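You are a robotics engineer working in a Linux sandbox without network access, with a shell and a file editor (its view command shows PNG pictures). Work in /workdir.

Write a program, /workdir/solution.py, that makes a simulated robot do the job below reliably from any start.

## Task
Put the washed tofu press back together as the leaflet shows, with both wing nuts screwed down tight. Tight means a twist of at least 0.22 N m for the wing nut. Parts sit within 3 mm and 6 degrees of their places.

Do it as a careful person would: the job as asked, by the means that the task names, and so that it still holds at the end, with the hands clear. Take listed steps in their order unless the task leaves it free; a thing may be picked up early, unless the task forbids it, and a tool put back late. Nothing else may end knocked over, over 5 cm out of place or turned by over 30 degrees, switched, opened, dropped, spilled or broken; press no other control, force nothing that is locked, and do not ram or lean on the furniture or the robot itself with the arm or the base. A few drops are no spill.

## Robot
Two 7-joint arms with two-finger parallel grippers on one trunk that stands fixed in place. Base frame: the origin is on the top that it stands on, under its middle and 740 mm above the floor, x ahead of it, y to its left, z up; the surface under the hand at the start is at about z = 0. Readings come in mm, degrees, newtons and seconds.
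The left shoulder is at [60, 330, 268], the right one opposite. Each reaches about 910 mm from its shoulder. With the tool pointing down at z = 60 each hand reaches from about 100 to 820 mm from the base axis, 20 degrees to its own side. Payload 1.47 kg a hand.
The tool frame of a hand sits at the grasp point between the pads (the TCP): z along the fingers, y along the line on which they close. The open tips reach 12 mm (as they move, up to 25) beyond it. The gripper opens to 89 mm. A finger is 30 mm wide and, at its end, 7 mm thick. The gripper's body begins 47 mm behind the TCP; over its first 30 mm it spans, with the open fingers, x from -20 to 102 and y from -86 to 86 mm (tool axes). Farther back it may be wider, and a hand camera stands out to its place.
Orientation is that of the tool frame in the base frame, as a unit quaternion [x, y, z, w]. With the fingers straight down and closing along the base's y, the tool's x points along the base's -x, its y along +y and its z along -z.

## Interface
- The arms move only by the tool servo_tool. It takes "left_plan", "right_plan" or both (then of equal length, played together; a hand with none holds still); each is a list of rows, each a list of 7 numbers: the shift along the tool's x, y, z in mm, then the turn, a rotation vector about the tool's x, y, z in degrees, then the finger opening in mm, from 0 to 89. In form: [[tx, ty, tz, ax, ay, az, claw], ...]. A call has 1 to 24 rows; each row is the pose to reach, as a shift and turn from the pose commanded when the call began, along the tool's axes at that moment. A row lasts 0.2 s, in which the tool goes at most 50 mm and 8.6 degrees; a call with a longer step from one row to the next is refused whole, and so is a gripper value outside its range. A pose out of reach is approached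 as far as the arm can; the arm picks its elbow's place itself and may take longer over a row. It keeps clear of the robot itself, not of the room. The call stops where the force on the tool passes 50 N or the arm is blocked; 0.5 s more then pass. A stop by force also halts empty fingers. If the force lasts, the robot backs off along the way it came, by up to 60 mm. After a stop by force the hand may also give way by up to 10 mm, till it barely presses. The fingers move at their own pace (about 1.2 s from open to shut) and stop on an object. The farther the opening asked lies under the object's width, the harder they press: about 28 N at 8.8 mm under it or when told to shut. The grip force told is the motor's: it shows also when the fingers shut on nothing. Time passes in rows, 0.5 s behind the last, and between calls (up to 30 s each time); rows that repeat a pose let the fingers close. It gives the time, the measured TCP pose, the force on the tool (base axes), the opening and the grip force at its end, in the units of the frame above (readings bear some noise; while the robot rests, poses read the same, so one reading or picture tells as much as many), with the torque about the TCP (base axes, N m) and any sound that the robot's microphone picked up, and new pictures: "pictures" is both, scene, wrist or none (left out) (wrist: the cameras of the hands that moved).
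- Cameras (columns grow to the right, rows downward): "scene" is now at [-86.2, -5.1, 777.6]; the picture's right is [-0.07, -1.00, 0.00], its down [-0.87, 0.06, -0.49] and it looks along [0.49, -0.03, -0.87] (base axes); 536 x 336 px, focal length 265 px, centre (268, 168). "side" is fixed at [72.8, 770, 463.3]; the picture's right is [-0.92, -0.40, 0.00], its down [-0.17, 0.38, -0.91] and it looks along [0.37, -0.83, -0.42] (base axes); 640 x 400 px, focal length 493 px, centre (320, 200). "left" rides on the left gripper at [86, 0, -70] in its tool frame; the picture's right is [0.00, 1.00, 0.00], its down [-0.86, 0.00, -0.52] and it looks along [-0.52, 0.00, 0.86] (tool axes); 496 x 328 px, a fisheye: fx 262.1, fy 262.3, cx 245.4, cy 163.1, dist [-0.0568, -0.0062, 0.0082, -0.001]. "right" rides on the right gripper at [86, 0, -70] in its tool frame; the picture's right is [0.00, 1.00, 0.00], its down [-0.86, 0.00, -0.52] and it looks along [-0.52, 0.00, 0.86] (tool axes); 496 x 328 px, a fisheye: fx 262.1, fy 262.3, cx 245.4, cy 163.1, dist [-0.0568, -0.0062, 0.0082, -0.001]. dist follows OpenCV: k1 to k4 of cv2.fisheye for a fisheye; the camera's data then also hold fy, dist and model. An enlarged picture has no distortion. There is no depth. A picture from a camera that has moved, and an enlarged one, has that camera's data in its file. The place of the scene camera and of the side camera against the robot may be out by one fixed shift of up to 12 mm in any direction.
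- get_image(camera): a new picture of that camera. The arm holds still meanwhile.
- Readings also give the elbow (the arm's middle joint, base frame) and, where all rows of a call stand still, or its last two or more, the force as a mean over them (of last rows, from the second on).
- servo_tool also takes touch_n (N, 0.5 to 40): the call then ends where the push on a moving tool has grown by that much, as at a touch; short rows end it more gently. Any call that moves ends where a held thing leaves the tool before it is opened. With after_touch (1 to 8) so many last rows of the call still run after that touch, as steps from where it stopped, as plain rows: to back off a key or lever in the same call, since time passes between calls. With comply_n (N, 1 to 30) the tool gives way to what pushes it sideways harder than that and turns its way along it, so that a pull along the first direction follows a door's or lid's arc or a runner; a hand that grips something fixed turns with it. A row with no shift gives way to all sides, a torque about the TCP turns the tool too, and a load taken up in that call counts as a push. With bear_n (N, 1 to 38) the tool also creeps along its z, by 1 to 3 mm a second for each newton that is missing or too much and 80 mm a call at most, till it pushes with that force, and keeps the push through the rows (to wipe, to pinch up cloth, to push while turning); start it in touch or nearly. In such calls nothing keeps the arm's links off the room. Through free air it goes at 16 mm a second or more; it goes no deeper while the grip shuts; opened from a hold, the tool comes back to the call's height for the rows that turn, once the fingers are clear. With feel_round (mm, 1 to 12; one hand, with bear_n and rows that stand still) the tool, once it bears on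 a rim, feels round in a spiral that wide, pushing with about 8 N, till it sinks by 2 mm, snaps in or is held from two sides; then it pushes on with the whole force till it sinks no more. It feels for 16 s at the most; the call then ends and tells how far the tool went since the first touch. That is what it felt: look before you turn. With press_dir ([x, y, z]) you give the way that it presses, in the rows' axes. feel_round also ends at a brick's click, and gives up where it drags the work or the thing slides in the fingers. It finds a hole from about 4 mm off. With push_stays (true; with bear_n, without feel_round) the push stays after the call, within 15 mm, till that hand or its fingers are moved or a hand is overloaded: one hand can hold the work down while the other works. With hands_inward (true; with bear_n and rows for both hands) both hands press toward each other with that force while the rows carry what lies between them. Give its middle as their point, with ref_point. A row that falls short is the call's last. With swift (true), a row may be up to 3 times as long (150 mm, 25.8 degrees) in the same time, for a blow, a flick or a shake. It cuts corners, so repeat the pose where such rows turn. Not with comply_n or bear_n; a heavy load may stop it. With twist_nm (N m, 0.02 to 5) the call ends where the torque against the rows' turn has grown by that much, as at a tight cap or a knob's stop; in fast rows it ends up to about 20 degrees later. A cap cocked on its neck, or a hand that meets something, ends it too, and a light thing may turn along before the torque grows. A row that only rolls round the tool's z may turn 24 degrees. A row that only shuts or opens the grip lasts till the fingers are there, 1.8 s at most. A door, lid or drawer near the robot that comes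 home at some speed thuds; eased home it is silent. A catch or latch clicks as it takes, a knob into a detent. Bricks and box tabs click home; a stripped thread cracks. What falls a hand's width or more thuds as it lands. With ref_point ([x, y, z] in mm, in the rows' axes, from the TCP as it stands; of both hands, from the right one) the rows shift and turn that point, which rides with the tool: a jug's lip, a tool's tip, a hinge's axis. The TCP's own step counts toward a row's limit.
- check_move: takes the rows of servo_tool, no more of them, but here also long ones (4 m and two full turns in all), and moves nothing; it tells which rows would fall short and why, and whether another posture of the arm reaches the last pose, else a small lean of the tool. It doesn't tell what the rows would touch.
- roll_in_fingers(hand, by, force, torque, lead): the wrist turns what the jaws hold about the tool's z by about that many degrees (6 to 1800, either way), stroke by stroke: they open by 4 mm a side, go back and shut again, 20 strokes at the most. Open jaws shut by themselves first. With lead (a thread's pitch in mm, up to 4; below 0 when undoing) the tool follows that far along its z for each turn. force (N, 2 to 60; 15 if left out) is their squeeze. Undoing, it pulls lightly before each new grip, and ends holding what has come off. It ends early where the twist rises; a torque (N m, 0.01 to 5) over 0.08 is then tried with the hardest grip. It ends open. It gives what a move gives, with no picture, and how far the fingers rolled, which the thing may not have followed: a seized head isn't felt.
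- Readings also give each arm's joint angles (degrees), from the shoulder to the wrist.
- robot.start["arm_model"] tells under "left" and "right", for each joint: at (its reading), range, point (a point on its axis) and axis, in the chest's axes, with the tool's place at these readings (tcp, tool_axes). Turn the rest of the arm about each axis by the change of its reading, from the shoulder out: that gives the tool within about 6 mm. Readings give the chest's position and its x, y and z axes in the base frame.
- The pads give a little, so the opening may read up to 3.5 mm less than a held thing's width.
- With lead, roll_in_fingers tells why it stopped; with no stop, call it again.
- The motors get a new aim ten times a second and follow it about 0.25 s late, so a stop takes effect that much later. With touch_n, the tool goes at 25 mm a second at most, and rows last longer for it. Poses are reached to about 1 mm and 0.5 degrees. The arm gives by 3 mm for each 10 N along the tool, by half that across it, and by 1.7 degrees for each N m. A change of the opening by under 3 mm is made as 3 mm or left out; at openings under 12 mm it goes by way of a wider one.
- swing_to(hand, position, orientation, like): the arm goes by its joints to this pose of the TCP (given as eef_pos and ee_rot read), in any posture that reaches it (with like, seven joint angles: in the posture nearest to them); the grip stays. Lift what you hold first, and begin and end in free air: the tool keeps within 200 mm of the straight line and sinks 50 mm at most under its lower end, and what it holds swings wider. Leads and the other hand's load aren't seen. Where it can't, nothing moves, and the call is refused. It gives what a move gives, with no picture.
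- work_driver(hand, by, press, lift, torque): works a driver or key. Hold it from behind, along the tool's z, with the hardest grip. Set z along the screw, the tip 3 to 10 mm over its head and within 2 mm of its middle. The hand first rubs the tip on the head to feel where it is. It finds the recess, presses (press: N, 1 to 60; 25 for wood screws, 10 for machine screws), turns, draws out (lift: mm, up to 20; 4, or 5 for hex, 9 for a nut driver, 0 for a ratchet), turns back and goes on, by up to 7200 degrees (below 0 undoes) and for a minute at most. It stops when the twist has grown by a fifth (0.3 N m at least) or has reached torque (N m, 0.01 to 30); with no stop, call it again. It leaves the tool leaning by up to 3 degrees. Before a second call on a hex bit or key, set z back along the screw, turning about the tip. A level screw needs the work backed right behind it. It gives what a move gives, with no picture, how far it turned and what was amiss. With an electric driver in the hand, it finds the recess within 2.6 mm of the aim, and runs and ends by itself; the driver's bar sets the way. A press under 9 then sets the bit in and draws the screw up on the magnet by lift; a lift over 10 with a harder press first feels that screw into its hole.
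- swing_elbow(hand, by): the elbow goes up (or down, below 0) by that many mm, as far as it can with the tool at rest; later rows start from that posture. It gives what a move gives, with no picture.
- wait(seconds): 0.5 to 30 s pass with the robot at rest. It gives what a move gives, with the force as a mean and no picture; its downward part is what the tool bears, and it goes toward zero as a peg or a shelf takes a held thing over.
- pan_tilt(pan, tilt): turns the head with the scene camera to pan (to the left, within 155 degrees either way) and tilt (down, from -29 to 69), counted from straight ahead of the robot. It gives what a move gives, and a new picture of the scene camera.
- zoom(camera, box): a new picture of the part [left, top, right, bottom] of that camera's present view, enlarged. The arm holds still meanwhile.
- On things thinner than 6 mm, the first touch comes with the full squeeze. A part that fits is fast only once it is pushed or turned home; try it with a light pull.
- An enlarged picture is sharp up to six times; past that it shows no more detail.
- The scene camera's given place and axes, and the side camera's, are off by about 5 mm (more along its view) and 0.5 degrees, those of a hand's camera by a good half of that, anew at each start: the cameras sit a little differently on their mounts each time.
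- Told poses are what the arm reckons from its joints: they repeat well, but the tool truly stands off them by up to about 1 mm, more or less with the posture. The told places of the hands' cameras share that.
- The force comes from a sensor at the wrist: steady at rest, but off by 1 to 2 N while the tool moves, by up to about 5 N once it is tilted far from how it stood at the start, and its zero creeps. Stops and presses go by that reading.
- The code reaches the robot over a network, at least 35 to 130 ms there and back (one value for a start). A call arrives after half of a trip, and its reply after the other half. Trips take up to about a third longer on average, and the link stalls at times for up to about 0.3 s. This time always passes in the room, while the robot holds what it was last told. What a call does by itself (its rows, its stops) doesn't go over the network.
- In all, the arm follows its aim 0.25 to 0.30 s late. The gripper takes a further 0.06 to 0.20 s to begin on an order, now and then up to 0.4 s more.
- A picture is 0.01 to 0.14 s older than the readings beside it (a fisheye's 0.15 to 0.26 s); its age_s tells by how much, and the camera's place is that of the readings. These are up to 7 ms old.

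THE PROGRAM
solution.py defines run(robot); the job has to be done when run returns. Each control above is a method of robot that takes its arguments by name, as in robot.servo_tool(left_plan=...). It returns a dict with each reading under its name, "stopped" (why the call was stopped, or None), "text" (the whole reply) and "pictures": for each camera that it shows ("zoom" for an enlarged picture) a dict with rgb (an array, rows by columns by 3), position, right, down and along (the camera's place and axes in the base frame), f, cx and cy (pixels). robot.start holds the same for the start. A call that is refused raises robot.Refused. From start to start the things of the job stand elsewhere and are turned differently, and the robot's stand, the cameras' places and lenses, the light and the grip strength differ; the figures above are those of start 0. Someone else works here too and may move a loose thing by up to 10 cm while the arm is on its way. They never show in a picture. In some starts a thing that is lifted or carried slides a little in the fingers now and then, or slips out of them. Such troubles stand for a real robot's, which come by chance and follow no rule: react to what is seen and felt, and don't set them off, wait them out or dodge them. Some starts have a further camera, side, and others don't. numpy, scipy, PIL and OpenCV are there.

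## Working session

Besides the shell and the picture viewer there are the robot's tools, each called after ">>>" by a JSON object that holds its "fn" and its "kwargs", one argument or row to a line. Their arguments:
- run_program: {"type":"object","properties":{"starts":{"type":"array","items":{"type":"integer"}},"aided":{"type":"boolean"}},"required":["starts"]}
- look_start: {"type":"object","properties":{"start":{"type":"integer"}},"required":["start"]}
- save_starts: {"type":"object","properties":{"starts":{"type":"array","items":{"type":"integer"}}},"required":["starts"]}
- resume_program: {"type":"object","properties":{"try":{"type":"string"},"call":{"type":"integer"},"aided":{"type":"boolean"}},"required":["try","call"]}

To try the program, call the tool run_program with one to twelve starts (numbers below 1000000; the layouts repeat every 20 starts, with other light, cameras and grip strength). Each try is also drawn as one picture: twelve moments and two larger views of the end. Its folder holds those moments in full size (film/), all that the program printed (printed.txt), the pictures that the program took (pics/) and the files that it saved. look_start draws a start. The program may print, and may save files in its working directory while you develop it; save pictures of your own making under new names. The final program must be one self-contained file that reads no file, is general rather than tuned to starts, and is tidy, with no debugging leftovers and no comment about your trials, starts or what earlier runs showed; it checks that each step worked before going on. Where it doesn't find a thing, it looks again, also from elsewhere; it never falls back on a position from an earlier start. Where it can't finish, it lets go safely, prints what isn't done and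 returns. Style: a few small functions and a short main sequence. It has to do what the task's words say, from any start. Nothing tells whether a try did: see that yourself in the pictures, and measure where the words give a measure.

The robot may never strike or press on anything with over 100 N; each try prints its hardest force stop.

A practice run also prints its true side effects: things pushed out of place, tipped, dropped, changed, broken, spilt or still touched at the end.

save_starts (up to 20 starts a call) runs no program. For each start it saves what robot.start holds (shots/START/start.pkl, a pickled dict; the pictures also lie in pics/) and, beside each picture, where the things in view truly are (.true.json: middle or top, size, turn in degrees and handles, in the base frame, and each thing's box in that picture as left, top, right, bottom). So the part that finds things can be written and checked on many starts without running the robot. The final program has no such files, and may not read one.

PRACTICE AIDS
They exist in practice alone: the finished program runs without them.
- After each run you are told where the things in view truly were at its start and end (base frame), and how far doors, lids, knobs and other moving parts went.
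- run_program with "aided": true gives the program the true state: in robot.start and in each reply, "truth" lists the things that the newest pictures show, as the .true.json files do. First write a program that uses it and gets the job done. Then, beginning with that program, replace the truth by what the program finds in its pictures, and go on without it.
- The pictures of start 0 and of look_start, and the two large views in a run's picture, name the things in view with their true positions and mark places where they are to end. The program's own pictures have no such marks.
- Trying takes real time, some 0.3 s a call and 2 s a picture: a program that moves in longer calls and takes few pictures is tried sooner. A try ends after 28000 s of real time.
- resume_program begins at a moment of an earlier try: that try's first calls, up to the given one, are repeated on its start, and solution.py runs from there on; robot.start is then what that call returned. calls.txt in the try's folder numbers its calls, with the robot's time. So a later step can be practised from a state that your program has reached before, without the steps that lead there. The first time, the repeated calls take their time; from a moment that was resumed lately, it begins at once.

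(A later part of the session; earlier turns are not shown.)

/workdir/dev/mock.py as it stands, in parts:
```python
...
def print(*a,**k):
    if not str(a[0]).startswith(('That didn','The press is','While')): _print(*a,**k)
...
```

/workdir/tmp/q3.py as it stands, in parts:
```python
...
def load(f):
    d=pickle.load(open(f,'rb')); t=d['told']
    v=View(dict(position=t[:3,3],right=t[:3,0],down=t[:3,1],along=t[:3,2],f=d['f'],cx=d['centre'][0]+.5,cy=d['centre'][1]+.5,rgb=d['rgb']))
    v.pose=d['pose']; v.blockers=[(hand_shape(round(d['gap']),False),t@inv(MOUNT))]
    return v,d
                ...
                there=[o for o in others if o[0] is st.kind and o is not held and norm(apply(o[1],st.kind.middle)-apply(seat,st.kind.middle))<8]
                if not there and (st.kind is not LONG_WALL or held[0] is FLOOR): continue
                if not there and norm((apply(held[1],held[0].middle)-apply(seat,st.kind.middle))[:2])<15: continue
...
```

View /workdir/tmp/m4.png

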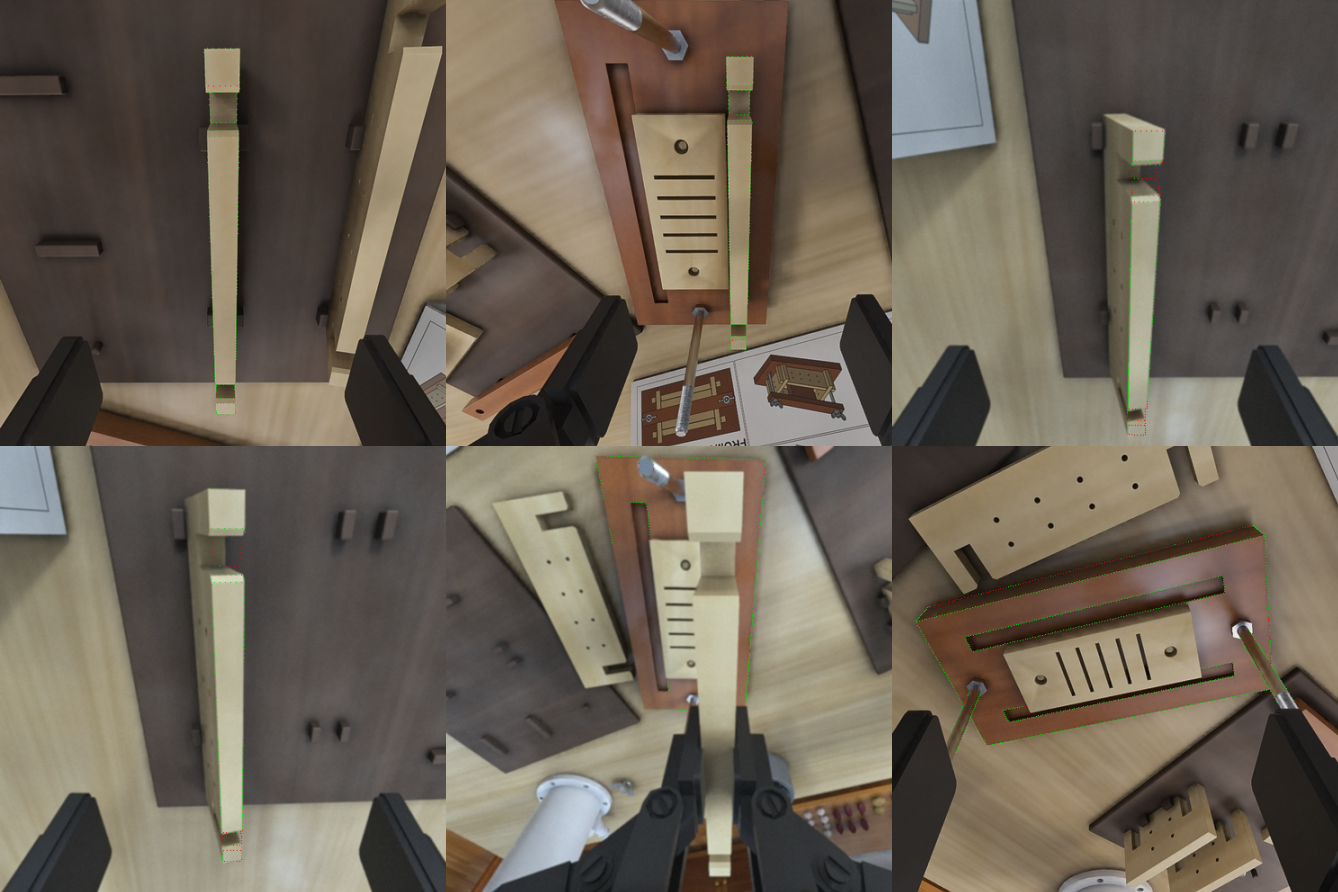

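```bash
cd /workdir; sed -i 's/if not there and (st.kind is not LONG_WALL or held\[0\] is FLOOR): continue/if not there and (held[0] is st.kind is FLOOR or st.kind is SHORT_WALL and held[0] is not SHORT_WALL or held[0] is FLOOR): continue/' tmp/q3.py; export OMP_NUM_THREADS=1 OPENBLAS_NUM_THREADS=1; (python3 tmp/q3.py 0 & python3 tmp/q3.py 1; wait); python3 - <<'EOF'
import pickle,numpy as np,collections
o=pickle.load(open('/workdir/tmp/q3_0.pkl','rb'))+pickle.load(open('/workdir/tmp/q3_1.pkl','rb'))
g=collections.defaultdict(list)
for r in o: g[r[2:5]].append(r)
for k,v in sorted(g.items()):
    s=np.array([r[6] for r in v]); c=np.array([r[5] for r in v])
    f=min if k[2] else max
    print(k,len(v),[(t,int((c>t).sum()),round(float(f(s[c>t],default=-1)),2)) for t in (30,50,80,100,150)])
EOF
```

```text
('lid', 'long wall', True) 178 [(30, 172, 0.62), (50, 132, 0.65), (80, 120, 0.65), (100, 0, -1.0), (150, 0, -1.0)]
('lid', 'short wall', True) 178 [(30, 154, 0.41), (50, 94, 0.6), (80, 86, 0.6), (100, 86, 0.6), (150, 76, 0.6)]
('lid', 'slotted floor', True) 89 [(30, 1, 0.85), (50, 0, -1.0), (80, 0, -1.0), (100, 0, -1.0), (150, 0, -1.0)]
('long wall', 'long wall', False) 81 [(30, 81, 0.28), (50, 81, 0.28), (80, 81, 0.28), (100, 81, 0.28), (150, 81, 0.28)]
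('long wall', 'long wall', True) 86 [(30, 86, 0.74), (50, 86, 0.74), (80, 86, 0.74), (100, 86, 0.74), (150, 86, 0.74)]
('long wall', 'slotted floor', True) 167 [(30, 167, 0.73), (50, 167, 0.73), (80, 167, 0.73), (100, 167, 0.73), (150, 167, 0.73)]
('short wall', 'long wall', True) 376 [(30, 376, 0.51), (50, 376, 0.51), (80, 376, 0.51), (100, 376, 0.51), (150, 376, 0.51)]
('short wall', 'short wall', False) 94 [(30, 94, 0.27), (50, 94, 0.27), (80, 86, 0.27), (100, 85, 0.27), (150, 49, 0.27)]
('short wall', 'short wall', True) 94 [(30, 94, 0.44), (50, 85, 0.44), (80, 57, 0.76), (100, 57, 0.76), (150, 26, 0.76)]
('short wall', 'slotted floor', True) 188 [(30, 182, 0.0), (50, 182, 0.0), (80, 154, 0.86), (100, 154, 0.86), (150, 153, 0.86)]
```

```bash
cd /workdir; ls; ls dev tmp; wc -l dev/p*.py solution.py
```

```text
dev
log.txt
pics
runs
shots
solution.py
start0
tmp
dev:
build.py
dbg.py
debug.py
ed.py
ev.sh
lg.sh
meas.py
mock.py
mont.py
old_task.py
p1_geom.py
p2_shapes.py
p3_fit.py
p4_detect.py
p5_arm.py
p6_cell.py
p7_look.py
p8_parts.py
p9_nuts.py
parm.py
pk.py
res.py
runmock.sh
scene.py
sumlog.sh
t1.py
t10.py
t11.py
t12.py
t13.py
t14.py
t15.py
t16.py
t17.py
t18.py
t19.py
t2.py
t20.py
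t3.py
t4.py
t5.py
t6.py
t7.py
t8.py
t9.py
tr.py
x0.py
x1.py
x10.py
x2.py
x3.py
x4.py
x5.py
x6.py
x7.py
x8.py
x9.py

tmp:
a.png
b.png
bar.pkl
base.pkl
c.png
dev_018
dev_022
dev_028
dev_030
dev_032
dev_033
dev_034
dev_041
e1.py
e2.py
e3.py
e_final.py
final.py
final_034.py
final_041.py
floor.pkl
lid.pkl
log.txt
long.pkl
m.png
m1.png
m1.txt
m2.png
m2.txt
m3.png
m4.png
m5.png
maps.png
mk_0.txt
mk_9.txt
mock
mock_all.txt
mock_sol5239.py
mock_sol5240.py
nut.pkl
o.py
o1.txt
o2.txt
q1.py
q2.py
q3.py
q3_0.pkl
q3_1.pkl
s0.png
s0_0.png
s0_1.png
s0_2.png
s1.png
s11.png
s11_0.png
s11_1.png
s11_2.png
s13.png
s13_0.png
s13_1.png
s13_2.png
s15.png
s15_0.png
s15_1.png
s15_2.png
s16.png
s16_0.png
s16_1.png
s16_2.png
s1_0.png
s1_1.png
s1_2.png
s2.png
s2_0.png
s2_1.png
s2_2.png
s4.png
s4_0.png
s4_1.png
s4_2.png
s6.png
s6_0.png
s6_1.png
s6_2.png
s9.png
s9_0.png
s9_1.png
s9_2.png
short.pkl
sol_018.py
t21.py
t22.py
t23.py
t24.py
t25.py
t26.py
t27.py
t28.py
[Dec 29 ~00:00] run 022 (8 starts, 60 min): 4 ok. Failures: flipped-wrist swings near feet, lid check too strict, base spun by fork pulses in tightening. resume_program replays diverge on long histories.
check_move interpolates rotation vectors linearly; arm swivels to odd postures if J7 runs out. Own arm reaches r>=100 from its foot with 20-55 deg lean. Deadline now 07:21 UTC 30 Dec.
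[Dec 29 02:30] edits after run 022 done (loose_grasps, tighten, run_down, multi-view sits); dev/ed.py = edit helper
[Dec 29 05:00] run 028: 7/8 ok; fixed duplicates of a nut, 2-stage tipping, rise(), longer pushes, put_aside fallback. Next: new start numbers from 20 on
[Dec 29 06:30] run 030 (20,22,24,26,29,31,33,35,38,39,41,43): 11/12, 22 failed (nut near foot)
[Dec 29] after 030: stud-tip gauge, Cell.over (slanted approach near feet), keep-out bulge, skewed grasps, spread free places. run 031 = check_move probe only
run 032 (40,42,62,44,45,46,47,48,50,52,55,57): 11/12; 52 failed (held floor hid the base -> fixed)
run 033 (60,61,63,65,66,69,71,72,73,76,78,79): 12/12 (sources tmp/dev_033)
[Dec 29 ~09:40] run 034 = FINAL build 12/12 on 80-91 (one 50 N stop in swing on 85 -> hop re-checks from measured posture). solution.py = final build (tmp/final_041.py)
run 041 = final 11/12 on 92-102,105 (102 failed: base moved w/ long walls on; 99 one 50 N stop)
   188 dev/p1_geom.py
   200 dev/p2_shapes.py
   141 dev/p3_fit.py
   169 dev/p4_detect.py
   258 dev/p5_arm.py
   362 dev/p6_cell.py
   235 dev/p7_look.py
   455 dev/p8_parts.py
   338 dev/p9_nuts.py
    52 dev/parm.py
     8 dev/pk.py
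  2401 solution.py
  4807 total
```

```bash
cd /workdir/dev; cat build.py; grep -n "check_walls\|unlocked_walls" p*.py; cat p9_nuts.py | tail -150
```

```text
import re,sys
final='final' in sys.argv
dest=([a[4:] for a in sys.argv if a.startswith('out=')]+['/workdir/solution.py'])[0]
extra=[a for a in sys.argv[1:] if a.endswith('.py') and not a.startswith('out=')]
import glob
files=sorted(glob.glob('/workdir/dev/p[0-9]_*.py'))+([] if final else ['/workdir/dev/debug.py','/workdir/dev/tr.py']+extra)
out=[]
for f in files:
    s=open(f).read()
    s=re.sub(r'^from (p\d_\w+|tr) import \*\n','',s,flags=re.M)
    if final: s=re.sub(r'^.*#D\n','',s,flags=re.M)
    out.append(s.strip('\n'))
open(dest,'w').write('\n\n\n'.join(out)+'\n')
p6_cell.py:91:    def unlocked_walls(self):
p8_parts.py:307:def check_walls(cell, view):
p8_parts.py:314:    fallen = list(filter(gone, cell.unlocked_walls()))
p8_parts.py:330:        check_walls(cell, view)
p9_nuts.py:258:    for wall in cell.unlocked_walls() if lost else ():

def tighten(cell, nut, torque):
    """Grips the nut hard and turns it in small steps until it takes the torque twice in a row, or far more once."""
    arm = nut.turned_by
    start = sweep(cell, arm, nut.pose)[1]
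    for _ in range(8):
        degrees, yaw = fork(cell, arm, nut, start), yaw_of(arm.pose)
        idle, taken, tight = arm.reading("wrist_torque")[2], [0.0], False
        arm.fingers(2 * HUB_RADIUS - 10)
        note("gripped", arm.gap, arm.reading("force"), arm.reading("wrist_torque"))  #D
        while not tight and turned_since(arm, yaw) < degrees and sum(np.array(taken) > 0.2) < 45:
            turned = turned_since(arm, yaw)
            step = 4 if turned < 14 else 3 if turned > 35 and taken[-1] < max(0.12, torque - 0.1) else 1
            arm.play([[0, 0, 0, 0, 0, step, arm.opening]] * 3)
            taken.append(arm.reading("wrist_torque")[2] - idle)
            tight = min(taken[-2:]) >= torque or taken[-1] > torque + 0.12
        note("steps", idle, turned_since(arm, yaw), arm.gap, arm.reading("force"), np.array(taken[4:]))  #D
        release_nut(cell, arm, nut, max(0, turned_since(arm, yaw) - LAG + 4))
        if tight and nut.pose[2, 3] < BAR_TOP + 3.5:
            return
    raise Trouble("a wing nut doesn't get tight")


# ---------------------------------------------------------------- the job

def persist(cell, action, *arguments):
    """Tries the action until it works, clearing up after each failure; gives up when it no longer gets on."""
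    failures = collections.Counter()
    while True:
        try:
            if failures:
                take_stock(cell)
            return action(cell, *arguments)
        except (Trouble, cell.robot.Refused) as trouble:
            note("TROUBLE", trouble)  #D
            print(f"That didn't work: {trouble}.")
            stage = len(cell.seated())
            failures[stage] += 1
            if failures[stage] == 12:
                raise
            if not isinstance(trouble, Moved) or failures[stage] % 3 == 0:
                clear_up(cell)


def clear_up(cell):
    """Lifts the hands out of the work, puts down what they still hold, and takes them to the side."""
    for arm in cell.arms:
        try:
            arm.check_hold()
            arm.rise(np.clip(OVER_STUDS + 30 - arm.aim[2, 3], 0, 60))
            if arm.held:
                put_aside(cell, arm)
            cell.park(arm)
        except (Trouble, cell.robot.Refused) as trouble:
            note("TROUBLE in clearing up", trouble)  #D
            print(f"While clearing up: {trouble}.")


def take_stock(cell):
    """Looks at the base and finds the parts that have been lost.

    Long walls that nothing locks yet may have been hit, and are checked anew; a nut found on a stud stays there.
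    """
    arm = None if cell.holder() else face_anyhow(cell, cell.base.pose[:3, 3], 330)
    if arm is not None:
        measure_base(cell, arm, arm.look(cell.base.outline))
    lost = [thing for thing in cell.of(*PARTS) if thing.pose is None and thing.sought_at]
    for thing in lost:
        seek(cell, thing)
    for wall in cell.unlocked_walls() if lost else ():
        wall.seat = wall.step = None
    for nut, step in itertools.product(cell.of(NUT), NUT_STEPS):
        if nut in lost and stands(nut) and misfit(cell, nut, step.seat)[0] < 5:
            nut.step, nut.seat = step, inv(cell.base.pose) @ nut.pose
            nut.turned_by = min(cell.arms, key=lambda arm: sweep(cell, arm, nut.pose)[0])


def survey(cell):
    view = overview(cell)
    pick_out(cell, cell.of(LEAFLET, BASE), view, TABLE)
    if cell.base.pose is None:
        seek(cell, cell.base)
    for arm in cell.arms:
        persist(cell, calibrate, arm)
    align_head(cell, view)
    pick_out(cell, cell.of(*PARTS), view, TABLE)
    find_boards(cell, view)
    for spot in np.array(LOOKOUTS[1::-1]):
        view = lookout(cell, spot)
        if view is not None:
            sharpen(cell, view)
            pick_out(cell, cell.of(*PARTS), view, square(spot, 250))
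            find_boards(cell, view)


def part_for(cell, step):
    """The thing that has been put on in that step, or else the nearest loose one of its kind."""
    place = (cell.base.pose @ step.seat)[:3, 3]
    things = [thing for thing in cell.of(step.kind) if thing.step is step or thing.step is None]
    return min(things, key=lambda thing: (thing.step is None, not cell.holder(thing),
                                          np.inf if thing.pose is None else norm(thing.middle - place)))


def build(cell):
    """Does those of the leaflet's steps that are still open."""
    for step in STEPS:
        thing = part_for(cell, step)
        if thing.step is None:
            assemble(cell, thing, step)
            cell.forget_refusals()
            save(cell, step.kind.name)  #D


def fasten(cell):
    """Runs both nuts down to the bar, then tightens them in turn."""
    for step in NUT_STEPS:
        nut = part_for(cell, step)
        if nut.step is None:
            start_nut(cell, nut, step)
            cell.forget_refusals()
        run_down(cell, nut)
        save(cell, "nut")  #D
    for torque, step in itertools.product((0.5 * TIGHT, TIGHT, TIGHT), NUT_STEPS):
        tighten(cell, part_for(cell, step), torque)


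def withdraw(cell):
    """Lowers whatever a hand still holds until it rests, lets go, and takes both hands away."""
    for arm in cell.arms:
        try:
            if arm.held:
                set_down(arm)
            cell.park(arm)
        except (Trouble, cell.robot.Refused) as trouble:
            print(f"While withdrawing: {trouble}.")
            with contextlib.suppress(Trouble):
                arm.rise(100, 30)


def run(robot):
    cell = Cell(robot)
    try:
        survey(cell)
        persist(cell, build)
        persist(cell, fasten)
        print("The press is together and both wing nuts are tight.")
    except Exception as trouble:
        missing = [thing.kind.name for thing in cell.of(*PARTS) if thing.seat is None]
        print(f"Not done: {trouble}. The wing nuts are not tight. Not in place: {', '.join(missing) or 'nothing'}.")
    withdraw(cell)
```

```bash
cd /workdir/dev; sed -n 215,455p p8_parts.py
```

```text
        except NoWay:
            continue
        if arm.line(cell.over(first, 30)) and arm.line(first, 4, touch_n=4):
            arm.line(last, 4, touch_n=5)
            way = (arm.aim - first)[:3, 3] * (1, 1, 0)
            thing.pose = shift(*unit(way) * max(0, norm(way) - 8)) @ thing.pose
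            arm.line(shift(*-3 * unit(way)) @ arm.aim)
        arm.rise(HOVER, 30)
        return
    thing.lose()
    raise Trouble(f"the {thing.kind.name} lies where it can be neither taken nor pushed")


def meeting(cell, first, second):
    """Where one hand can pass a thing to the other, each leaning to its own side; or None."""
    giver, taker = first.grasp.tool, second.grasp.tool
    hands = [hand_shape(min(OPEN, round(first.grasp.width + play))) for play in (0, 12)]
    comer = apply(inv(giver) @ taker, swept_hand(second.grasp.width, 20).skin)
    if giver[:3, 2] @ taker[:3, 2] > 0.5 or min(hand.distance(comer).min() for hand in hands) < 10:
        return None
    axes = [unit(giver[:3, 2] + taker[:3, 2]), unit(giver[:3, 2] - taker[:3, 2])]
    pose = shift(360, 0, 230)
    pose[:3, :3] = Rotation.align_vectors([(0, 0, -1), (0, -first.arm.side, 0)], axes)[0].as_matrix()
    costs = [cell.postures(plan.arm, [pose @ plan.grasp.tool @ shift(z=-back) for back in (0, 90)])[1]
             for plan in (first, second)]
    return pose if np.max(costs) < 8 else None


def handover_plans(cell, thing, targets):
    """A plan whose target is a meeting with the other hand and whose sequel is that hand's plan."""
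    grasps = [grasp for grasp in grasps_of(thing.kind) if np.abs(grasp.tool[:3, 2]).max() > 0.99]
    firsts = plans_for(cell, thing, thing.pose, [thing.pose], grasps, breadth=20)
    seconds = [plan for target in targets if firsts for plan in plans_for(cell, thing, target, [target], grasps, breadth=20)]
    pairs = sorted(((first, second) for first in firsts for second in seconds if first.arm is not second.arm
                    and abs(first.grasp.tool[0, 3] - second.grasp.tool[0, 3]) > 45),
                   key=lambda pair: pair[0].cost + pair[1].cost)
    for first, second in pairs[:3000]:
        pose = meeting(cell, first, second)
        if pose is not None:
            return [first._replace(target=pose, sequel=second)]
    return []


def hand_over(cell, giver, pose, plan):
    """Passes the held thing to the other hand at the meeting pose."""
    thing, taker = giver.held, plan.arm
    cell.travel(giver, pose @ inv(giver.hold))
    measure_hold(cell, giver, giver.look(apply(giver.load_pose, thing.kind.corners)))
    taker.fingers(plan.grasp.width + 20)
    cell.travel(taker, thing.pose @ plan.grasp.tool @ shift(z=-90))
    measure_hold(cell, giver, giver.look(thing.outline))
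    tool = thing.pose @ plan.grasp.tool @ inv(taker.bias)
    taker.go(tool @ shift(z=-45))
    if not (taker.line(tool, 4, touch_n=4) and grip(taker, thing, plan.grasp)):
        taker.go(tool @ shift(z=-90))
        raise Trouble(f"the {thing.kind.name} could not be handed over")
    giver.held = None
    giver.fingers(giver.width + 12)
    giver.go(giver.aim @ shift(z=-90))
    taker.check_hold()


def fetch(cell, thing, planner):
    """Gets the thing into a hand, after as much shifting, pushing or passing as that takes; gives the last plan."""
    for _ in range(10):
        plan = take(cell, thing, planner)
        if plan is None:
            if thing.pose is not None:
                nudge(cell, thing)
        elif plan.sequel is None:
            return plan
        elif plan.sequel is LAY_DOWN:
            lay_down(cell, plan.arm, plan.target)
            thing.shifts += 1
        else:
            hand_over(cell, plan.arm, plan.target, plan.sequel)
            return plan.sequel
    raise Trouble(f"the {thing.kind.name} can't be got hold of")


# ---------------------------------------------------------------- the wooden parts

# Heights over the seat: at the entry a part first meets the others, at the release the hand can go no lower,
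# and from the lodge on it can't miss its seat.
Step = collections.namedtuple("Step", "kind seat entry release lodge")
STEPS = [Step(FLOOR, shift(z=24), 9, 0, 2.5),
         *[Step(LONG_WALL, shift(0, 37 * side, 19), 5, 0, 2.2) for side in SIDES],
         *[Step(SHORT_WALL, upright(76 * side, 0, 24, 90), 55, 19, 23) for side in SIDES],
         Step(LID, shift(z=36), 43, 0, 35),
         Step(BAR, shift(z=BAR_TOP - 16), 35, 0, 26)]


def check_walls(cell, view):
    """Makes sure that the long walls which the view should show are still in their grooves."""
    def gone(wall):
        others = cell.occluders(wall)
        return (len(view.visible_edges(LONG_WALL, wall.pose, others)[0]) > 150
                and fit(LONG_WALL, wall.pose, [view], (0.5, 0.5, 0.5, 1.5, 0.3, 0.3), others)[1] < 0.38)

    fallen = list(filter(gone, cell.unlocked_walls()))
    for wall in fallen:
        wall.lose()
    if fallen:
        raise Trouble("a long wall has left its groove")


def line_up(cell, arm, seat, entry):
    """Brings the held part to just over its seat, by what the hand's camera shows of both; tells if it got there."""
    thing, height = arm.held, max(OVER_STUDS - seat[2, 3], entry + 20)
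    cell.travel(arm, raised(cell.base.pose @ seat @ inv(arm.hold), height), descent=height - entry)
    for _ in range(5):
        view = arm.look(np.vstack([apply(cell.base.pose, BASE.points), apply(arm.load_pose, thing.kind.corners)]))
        measure_hold(cell, arm, arm.look(thing.outline, False) if thing.kind is NUT else view)
        if not measure_base(cell, arm, view):
            raise Moved("the base has been moved")
        check_walls(cell, view)
        error = untwist(inv(cell.base.pose @ seat) @ thing.pose)
        note("error", error)  #D
        if norm(error[:2]) < 0.35 and abs(error[5]) * thing.kind.extent[0] < 25 and abs(error[2]) < entry + 10:
            break
        goal = raised(cell.base.pose @ seat @ inv(arm.hold), entry + 6) @ inv(view.tool) @ arm.aim
        if not (arm.line(raised(goal, max(error[2] - entry - 6, 4)), 10) and arm.line(goal, 5, touch_n=7)):
            arm.check_hold()
            arm.shun(cell.base.pose @ seat @ inv(arm.hold))
            return False
    return True


def lower(cell, arm, seat, step):
    """Lowers the held part into its seat, feeling round for it if need be; tells whether it lodged."""
    def height():
        return arm.load_pose[2, 3] - (cell.base.pose @ seat)[2, 3]

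    hand, goal = swept_hand(round(arm.width), 6).skin, cell.base.pose @ seat @ inv(arm.hold)
    stops = [stop for stop in np.arange(-3, step.lodge)
             if clearance(apply(raised(goal, max(stop, 0)), hand), cell.obstacles()) > 1]
    if not stops:
        raise Trouble(f"the {step.kind.name} is held so that the hand is in the way")
    arm.line(raised(arm.aim, stops[0] - height()), 2.5, touch_n=6)
    note("lowered", stops[0], str(arm.reply["stopped"])[:18], untwist(inv(cell.base.pose @ seat) @ arm.load_pose))  #D
    arm.check_hold()
    if height() > step.lodge:
        down = (-arm.aim[2, :3]).tolist()
        arm.play([[0, 0, 0, 0, 0, 0, arm.opening]] * 2, bear_n=9, feel_round=3, press_dir=down)
        note("felt", str(arm.reply["stopped"])[20:60], untwist(inv(cell.base.pose @ seat) @ arm.load_pose))  #D
        arm.check_hold()
    return height() <= step.lodge


def insert(cell, arm, seat, step):
    for _ in range(3):
        if line_up(cell, arm, seat, step.entry) and lower(cell, arm, seat, step):
            return
    raise Trouble(f"the {step.kind.name} doesn't go in")


def misfit(cell, thing, seat):
    """How far the thing is from the seat: sideways, in height and in degrees."""
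    place = min((cell.base.pose @ seat @ twin for twin in thing.kind.twins), key=lambda pose: gap_between(pose, thing.pose)[1])
    offset = thing.middle - apply(place, thing.kind.middle)
    return np.array([norm(offset[:2]), offset[2], gap_between(place, thing.pose)[1]])


def sits(cell, arm, thing, seat):
    """Looks whether the thing sits in the seat, first from where the hand is if that is near, then also from the sides."""
    arm.fingers(OPEN)
    near, merit, views = norm((arm.aim - cell.base.pose)[:2, 3]) < 150 and arm.line(raised(arm.aim, 45)), 0, []
    for swivel in (None, 70, -70):
        if near if swivel is None else face(cell, arm, cell.base.pose[:3, 3], 330, [(swivel, -10), (swivel, 10), (0, 0)]):
            thing.pose = cell.base.pose @ seat if merit < SURE else thing.pose
            view, before = arm.look(cell.base.outline), cell.base.pose
            unmoved = measure_base(cell, arm, view)
            for earlier in views:
                earlier.pose = cell.base.pose @ inv(before) @ earlier.pose
            if not unmoved:
                continue
            merit, thing.pose = surest(examine(thing.kind, raised(cell.base.pose @ seat, lift), view, (2, 2, 3, 2, 2, 2),
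                                               cell.occluders(thing), views) for lift in (0, 8, 18))
            dump("sits", view, [(thing.kind, thing.pose)], merit, misfit(cell, thing, seat), others=cell.occluders(thing))  #D
            if merit > 0.45 and (np.abs(misfit(cell, thing, seat)) < (2.6, 1.8, 3)).all():
                return True
            views.append(view)
    if merit < LIKELY:
        thing.lose()
    return False


def press_home(cell, arm, thing):
    """Pushes on the middle of the thing's top with shut fingers."""
    top = apply(thing.pose, thing.kind.skin)
    top = top[norm(top[:, :2] - thing.middle[:2], axis=1) < 14, 2].max()
    tools = [pointing_down(*thing.middle[:2], top + finger_reach(0), yaw_of(thing.pose) + yaw) for yaw in range(0, 360, 90)]
    angles, costs = cell.postures(arm, tools, 60)
    costs += [crowding(swept_hand(0, 0), raised(tool, -3), cell.obstacles(thing)) for tool in tools]
    note("press_home", thing.kind.name, costs)  #D
    if costs.min() < np.inf:
        tool = tools[costs.argmin()]
        arm.fingers(0)
        cell.travel(arm, raised(tool, 30), angles[costs.argmin()])
        arm.line(raised(tool, -20), 3, touch_n=10)
        arm.go(raised(tool, 35), 10)


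def settles(cell, thing, step):
    """Whether the thing is in its seat, or goes there when it is pressed."""
    arm = min(cell.arms, key=lambda arm: norm((arm.aim - cell.base.pose)[:3, 3]))
    for press in (False, True):
        if thing.pose is None or (misfit(cell, thing, step.seat) > (7, step.lodge + 3, 12)).any():
            return False
        if press:
            press_home(cell, arm, thing)
        if sits(cell, arm, thing, step.seat):
            return True
    return False


def assemble(cell, thing, step):
    """Brings the part from wherever it is into its seat."""
    kind, grasps = thing.kind, grasps_of(thing.kind)

    def planner(cell, thing):
        targets = [raised(cell.base.pose @ step.seat @ twin, step.release) for twin in kind.twins]
        leeway = 0.6 * np.degrees(np.arctan2(kind.extent[1], kind.extent[2]))
        righted = (place for twin in kind.twins[::2] for tilt in (0, -leeway, leeway)
                   for place in free_places(cell, thing, turn("x", tilt) @ twin))
        return (plans_for(cell, thing, thing.pose, targets, grasps)
                or shifting_plans(cell, thing, righted, grasps)
                or handover_plans(cell, thing, targets)
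                or shifting_plans(cell, thing, free_places(cell, thing, kind.settled(thing.pose)), grasps)
                or shifting_plans(cell, thing, free_places(cell, thing, thing.pose), skewed_grasps(thing)))

    if cell.holder(thing) or not settles(cell, thing, step):
        if not cell.holder(thing):
            plan = fetch(cell, thing, planner)
            thing.aimed_at = inv(cell.base.pose) @ raised(plan.target, -step.release)
        arm = cell.holder(thing)
        insert(cell, arm, thing.aimed_at, step)
        let_go(arm)
        if not settles(cell, thing, step):
            raise Trouble(f"the {kind.name} doesn't sit in its place")
    thing.step, thing.seat, thing.pose = step, step.seat, cell.base.pose @ step.seat
```

```bash
cd /workdir/dev; sed -n 1,140p p6_cell.py; cat p2_shapes.py | sed -n 120,200p
```

```text
from p5_arm import *
# ---------------------------------------------------------------- the table with all that is on it; ways and grasps

TRAVEL_HEIGHTS, HOVER, BERTH = (105.0, 170.0, 230.0, 300.0), 65.0, 230.0
Grasp = collections.namedtuple("Grasp", "tool width cost play slack", defaults=[14, 0])
Plan = collections.namedtuple("Plan", "cost arm grasp angles target sequel", defaults=[None])


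class Thing:
    """A thing's pose is None while it is not known; its seat is its pose on the base, once it is there."""

    def __init__(self, kind, pose=None):
        self.kind, self.pose, self.seat = kind, pose, None
        self.step, self.aimed_at, self.turned_by = None, None, None
        self.sought_at, self.stuck_at, self.shifts = [], [], 0

    @property
    def middle(self):
        return apply(self.pose, self.kind.middle)

    @property
    def outline(self):
        return apply(self.pose, self.kind.corners)

    def lose(self):
        self.sought_at.append(self.pose)
        self.pose = self.seat = self.step = None


def clearance(points, obstacles, limit=25.0):
    """The least distance of the points from the table and the obstacles, up to the limit."""
    columns = np.ascontiguousarray(points.T)
    low, high = columns.min(1), columns.max(1)
    least = min(limit, low[2])
    for shape, pose in obstacles:
        axes, middle = pose[:3, :3], apply(pose, shape.middle)
        if (np.abs(middle - (low + high) / 2) < np.abs(axes) @ shape.extent + (high - low) / 2 + least).all():
            local = axes.T @ (columns - middle[:, None])
            near = local[:, (np.abs(local) < shape.extent[:, None] + least).all(0)]
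            if near.size:
                least = min(least, shape.distance(near.T + shape.middle).min())
    return least


def robot_body(feet, margin):
    """The trunk and the columns that carry the shoulders; with a margin, the room that the robot keeps round them."""
    body = Shape()
    trunk, column = ((0, 70, 56), (70, 300, 36)), ((0, 14, 65), (14, 190, 48), (190, 340, 66))
    for foot, levels in zip(feet, (trunk, column, column)):
        for low, high, radius in levels:
            body.solid(np.vstack([circle((*foot, z), radius + margin * (high > 14), 12) for z in (low, high)]))
    for foot in feet[1:] if margin else ():
        body.solid(np.vstack([circle((*foot, z), radius, 24) for z, radius in ((14, 62), (36, 73), (78, 73), (105, 60))]))
    return body


class Cell:
    """The robot and what it knows of the things on the table."""

    def __init__(self, robot):
        self.robot = robot
        self.arms = [Arm(robot, "left"), Arm(robot, "right")]
        self.things = [Thing(kind) for kind in (LEAFLET, BASE, LONG_WALL, LONG_WALL, SHORT_WALL, SHORT_WALL, LID, BAR,
                                                FLOOR, NUT, NUT, *BOARDS)]
        self.head_correction = np.eye(4)
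        self.feet = self.arms[0].feet
        mast = Shape()
        mast.rod(0, 50, 300, 800)
        self.frame = [(robot_body(self.feet, 15), np.eye(4)), (mast, np.eye(4))]
        self.parked = {arm: [] for arm in self.arms}
        for arm in self.arms:
            arm.blockers = [(robot_body(self.feet, 0), np.eye(4))]
        self.rests = {arm: self.postures(arm, [arm.rest_pose])[0][0] for arm in self.arms}
        self.parked = {arm: [(arm.chain.bulk(self.rests[arm]), np.eye(4))] for arm in self.arms}

    def of(self, *kinds):
        return [thing for thing in self.things if thing.kind in kinds]

    @property
    def base(self):
        return self.of(BASE)[0]

    def set_base(self, pose):
        self.base.pose = pose
        for thing in self.seated():
            thing.pose = None if pose is None else pose @ thing.seat

    def seated(self):
        return [thing for thing in self.things if thing.seat is not None]

    def unlocked_walls(self):
        """The long walls in their grooves, as long as no short wall keeps them from tipping out."""
        seated = self.seated()
        return [thing for thing in seated if thing.kind is LONG_WALL and all(other.kind is not SHORT_WALL for other in seated)]

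    def holder(self, thing=None):
        """The arm that holds the thing, or anything."""
        return next((arm for arm in self.arms if arm.held and thing in (None, arm.held)), None)

    def forget_refusals(self):
        for arm in self.arms:
            arm.refused.clear()

    def other(self, arm):
        return self.arms[arm is self.arms[0]]

    def around(self, *left_out):
        """Shape and pose of each thing on the table."""
        left_out += tuple(arm.held for arm in self.arms)
        return [(thing.kind, thing.pose) for thing in self.things if thing not in left_out and thing.pose is not None]

    def obstacles(self, *left_out):
        return self.around(*left_out) + self.frame

    def occluders(self, *things):
        """All that may hide the things, with what the hands hold."""
        return [(other.kind, other.pose) for other in self.things if other not in things and other.pose is not None]

    def on_board(self, points):
        """Whether the points all lie over one board."""
        inside = points * (1, 1, 0) + (0, 0, BOARD_TOP / 2)
        return any(shape.distance(apply(inv(pose), inside)).max() < 0 for shape, pose in self.around() if shape in BOARDS)

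    def over(self, tool, height):
        """The pose from which the hand comes down: straight above, but beside a foot back along the fingers."""
        beside = norm(tool[:2, 3] - self.feet, axis=1).min() < 140
        return tool @ shift(z=height / tool[2, 2]) if beside else raised(tool, height)

    def postures(self, arm, poses, lift=0.0):
        """For each pose the arm's best posture and its cost, which is infinite where there is none.

        The arm must also be able to rise from there by the lift.
        """
        poses = np.array(poses)
        angles, costs = arm.chain.postures(poses)
        costs += np.abs(angles - arm.angles).mean(2) / 100
        for refused in arm.refused:
            apart = inv(refused) @ poses
            costs[(norm(apart[:, :3, 3], axis=1) < 30) & (apart.trace(axis1=1, axis2=2) > 3.8)] += 10
        left = np.nonzero(costs < np.inf)
    bar.allow_rest(turn("x", 90))
    bar.pinch(shift(z=8), 28, 122, 8)
    bar.pinch(shift(z=8) @ turn("x", 90), 16, 122, 14, 2)
    return bar


def make_nut():
    nut = Kind("wing nut", 0.8)
    nut.rod(0, HUB_RADIUS, 0, HUB_HEIGHT)
    for z in (0, HUB_HEIGHT):
        nut.loop(circle((0, 0, z), HUB_RADIUS, 48))
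        nut.loop(circle((0, 0, z), 4.4, 32))
    for side in SIDES:
        faces = [[(side * x, y, z) for x, z in WING] for y in (-1.4, 1.4)]
        for face in faces:
            for a, b in zip(face, face[1:]):
                nut.edge(a, b)
        nut.solid(faces[0] + faces[1])
    for tilt, roll in ((90, -18), (90, 18), (126, 0)):
        nut.allow_rest(turn("x", tilt) @ turn("z", roll))
    return nut


def make_stud_tip():
    tip = Shape(0.5)
    tip.loop(circle((0, 0, 0), 3.2, 40))
    tip.solid(np.vstack([circle((0, 0, 0), 3.2, 40), circle((0, 0, -0.8), 4, 40)]))
    return tip


def make_board(name, studs):
    """A drying board with its cleats, rails and pins, each given as x, y, half length and half width."""
    board = Kind(name, 4.0)
    board.block(135, 142.5, 0, BOARD_TOP)
    for x, y, half_x, half_y in studs:
        board.loop(rectangle(x, y, 17, half_x, half_y))
        board.solid(box_corners((x - half_x, x + half_x), (y - half_y, y + half_y), (8, 18)))
    board.twins = [np.eye(4)]
    return board


def make_leaflet():
    """The leaflet leans back from its lower edge, which runs along y."""
    leaflet = Kind("leaflet", 6.0)
    face = [(0, -210, 2), (0, 210, 2), (153, 210, 267), (153, -210, 267)]
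    leaflet.loop(face)
    leaflet.solid(face + rectangle(96, 0, 0, 97, 210))
    leaflet.twins = [np.eye(4)]
    return leaflet


BASE, FLOOR, LID, BAR, NUT, LEAFLET = make_base(), make_floor(), make_lid(), make_bar(), make_nut(), make_leaflet()
LONG_WALL = make_wall("long wall", 95, 60, (69.7, 82.3, 30), [(x, z) for x in (15, 45) for z in (24, 42)], True)
SHORT_WALL = make_wall("short wall", 56, 55, (30.65, 43.4, 25.9), [(14, 19.3), (14, 37.4)], False)
FIRST_BOARD = make_board("first board", [(x, y + d, 6, 3) for x in (-60, 60) for y in (15, 95) for d in (-9.5, 9.5)]
                         + [(-85, -85, 4, 20), (5, -85, 4, 20), (90, -85, 3, 3)])
SECOND_BOARD = make_board("second board", [(x + d, y, 3, 6) for x in (-95, -30) for y in (-83, -47) for d in (-9.5, 9.5)]
                          + [(-70, 112, 4, 14), (70, 112, 4, 14), (70, -70, 3, 3)])
STUD_TIP = make_stud_tip()
BOARDS, PARTS = (FIRST_BOARD, SECOND_BOARD), (FLOOR, LONG_WALL, SHORT_WALL, LID, BAR, NUT)


def finger_reach(opening):
    """How far the finger tips stand beyond the TCP."""
    return np.sqrt(55 ** 2 - (opening / 2 - 9.035) ** 2) - 30.04


@functools.lru_cache(None)
def hand_shape(opening, whole=True):
    """The gripper in its tool frame; without the whole, only what its own camera can see."""
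    hand, half, tip = Shape(), opening / 2, finger_reach(opening)
    for side in SIDES:
        for levels in (((0, 7), (12, 7)), ((12, 9), (22, 13), (38, 13)), ((38, 20), (70, 42), (95, 44))):
            hand.solid(np.vstack([box_corners((-15, 15), (side * half, side * (half + thick)), [tip - back])
                                  for back, thick in levels]))
    hand.solid(rectangle(0, 0, -47, 24, 50) + rectangle(0, 0, -85, 36, 55) + rectangle(0, 0, -150, 41, 51))
    if whole:
        hand.solid(box_corners((-61, -30), (-20, 20), (-128, -77)))
        hand.solid(np.vstack([box_corners((70, 113), (-17, 17), (-105, -62)), box_corners([35], (-17, 17), (-150, -115))]))
        hand.solid(np.vstack([circle((0, 0, z), radius, 12) for z, radius in ((-150, 45), (-170, 60), (-260, 50))]))
    return hand
```

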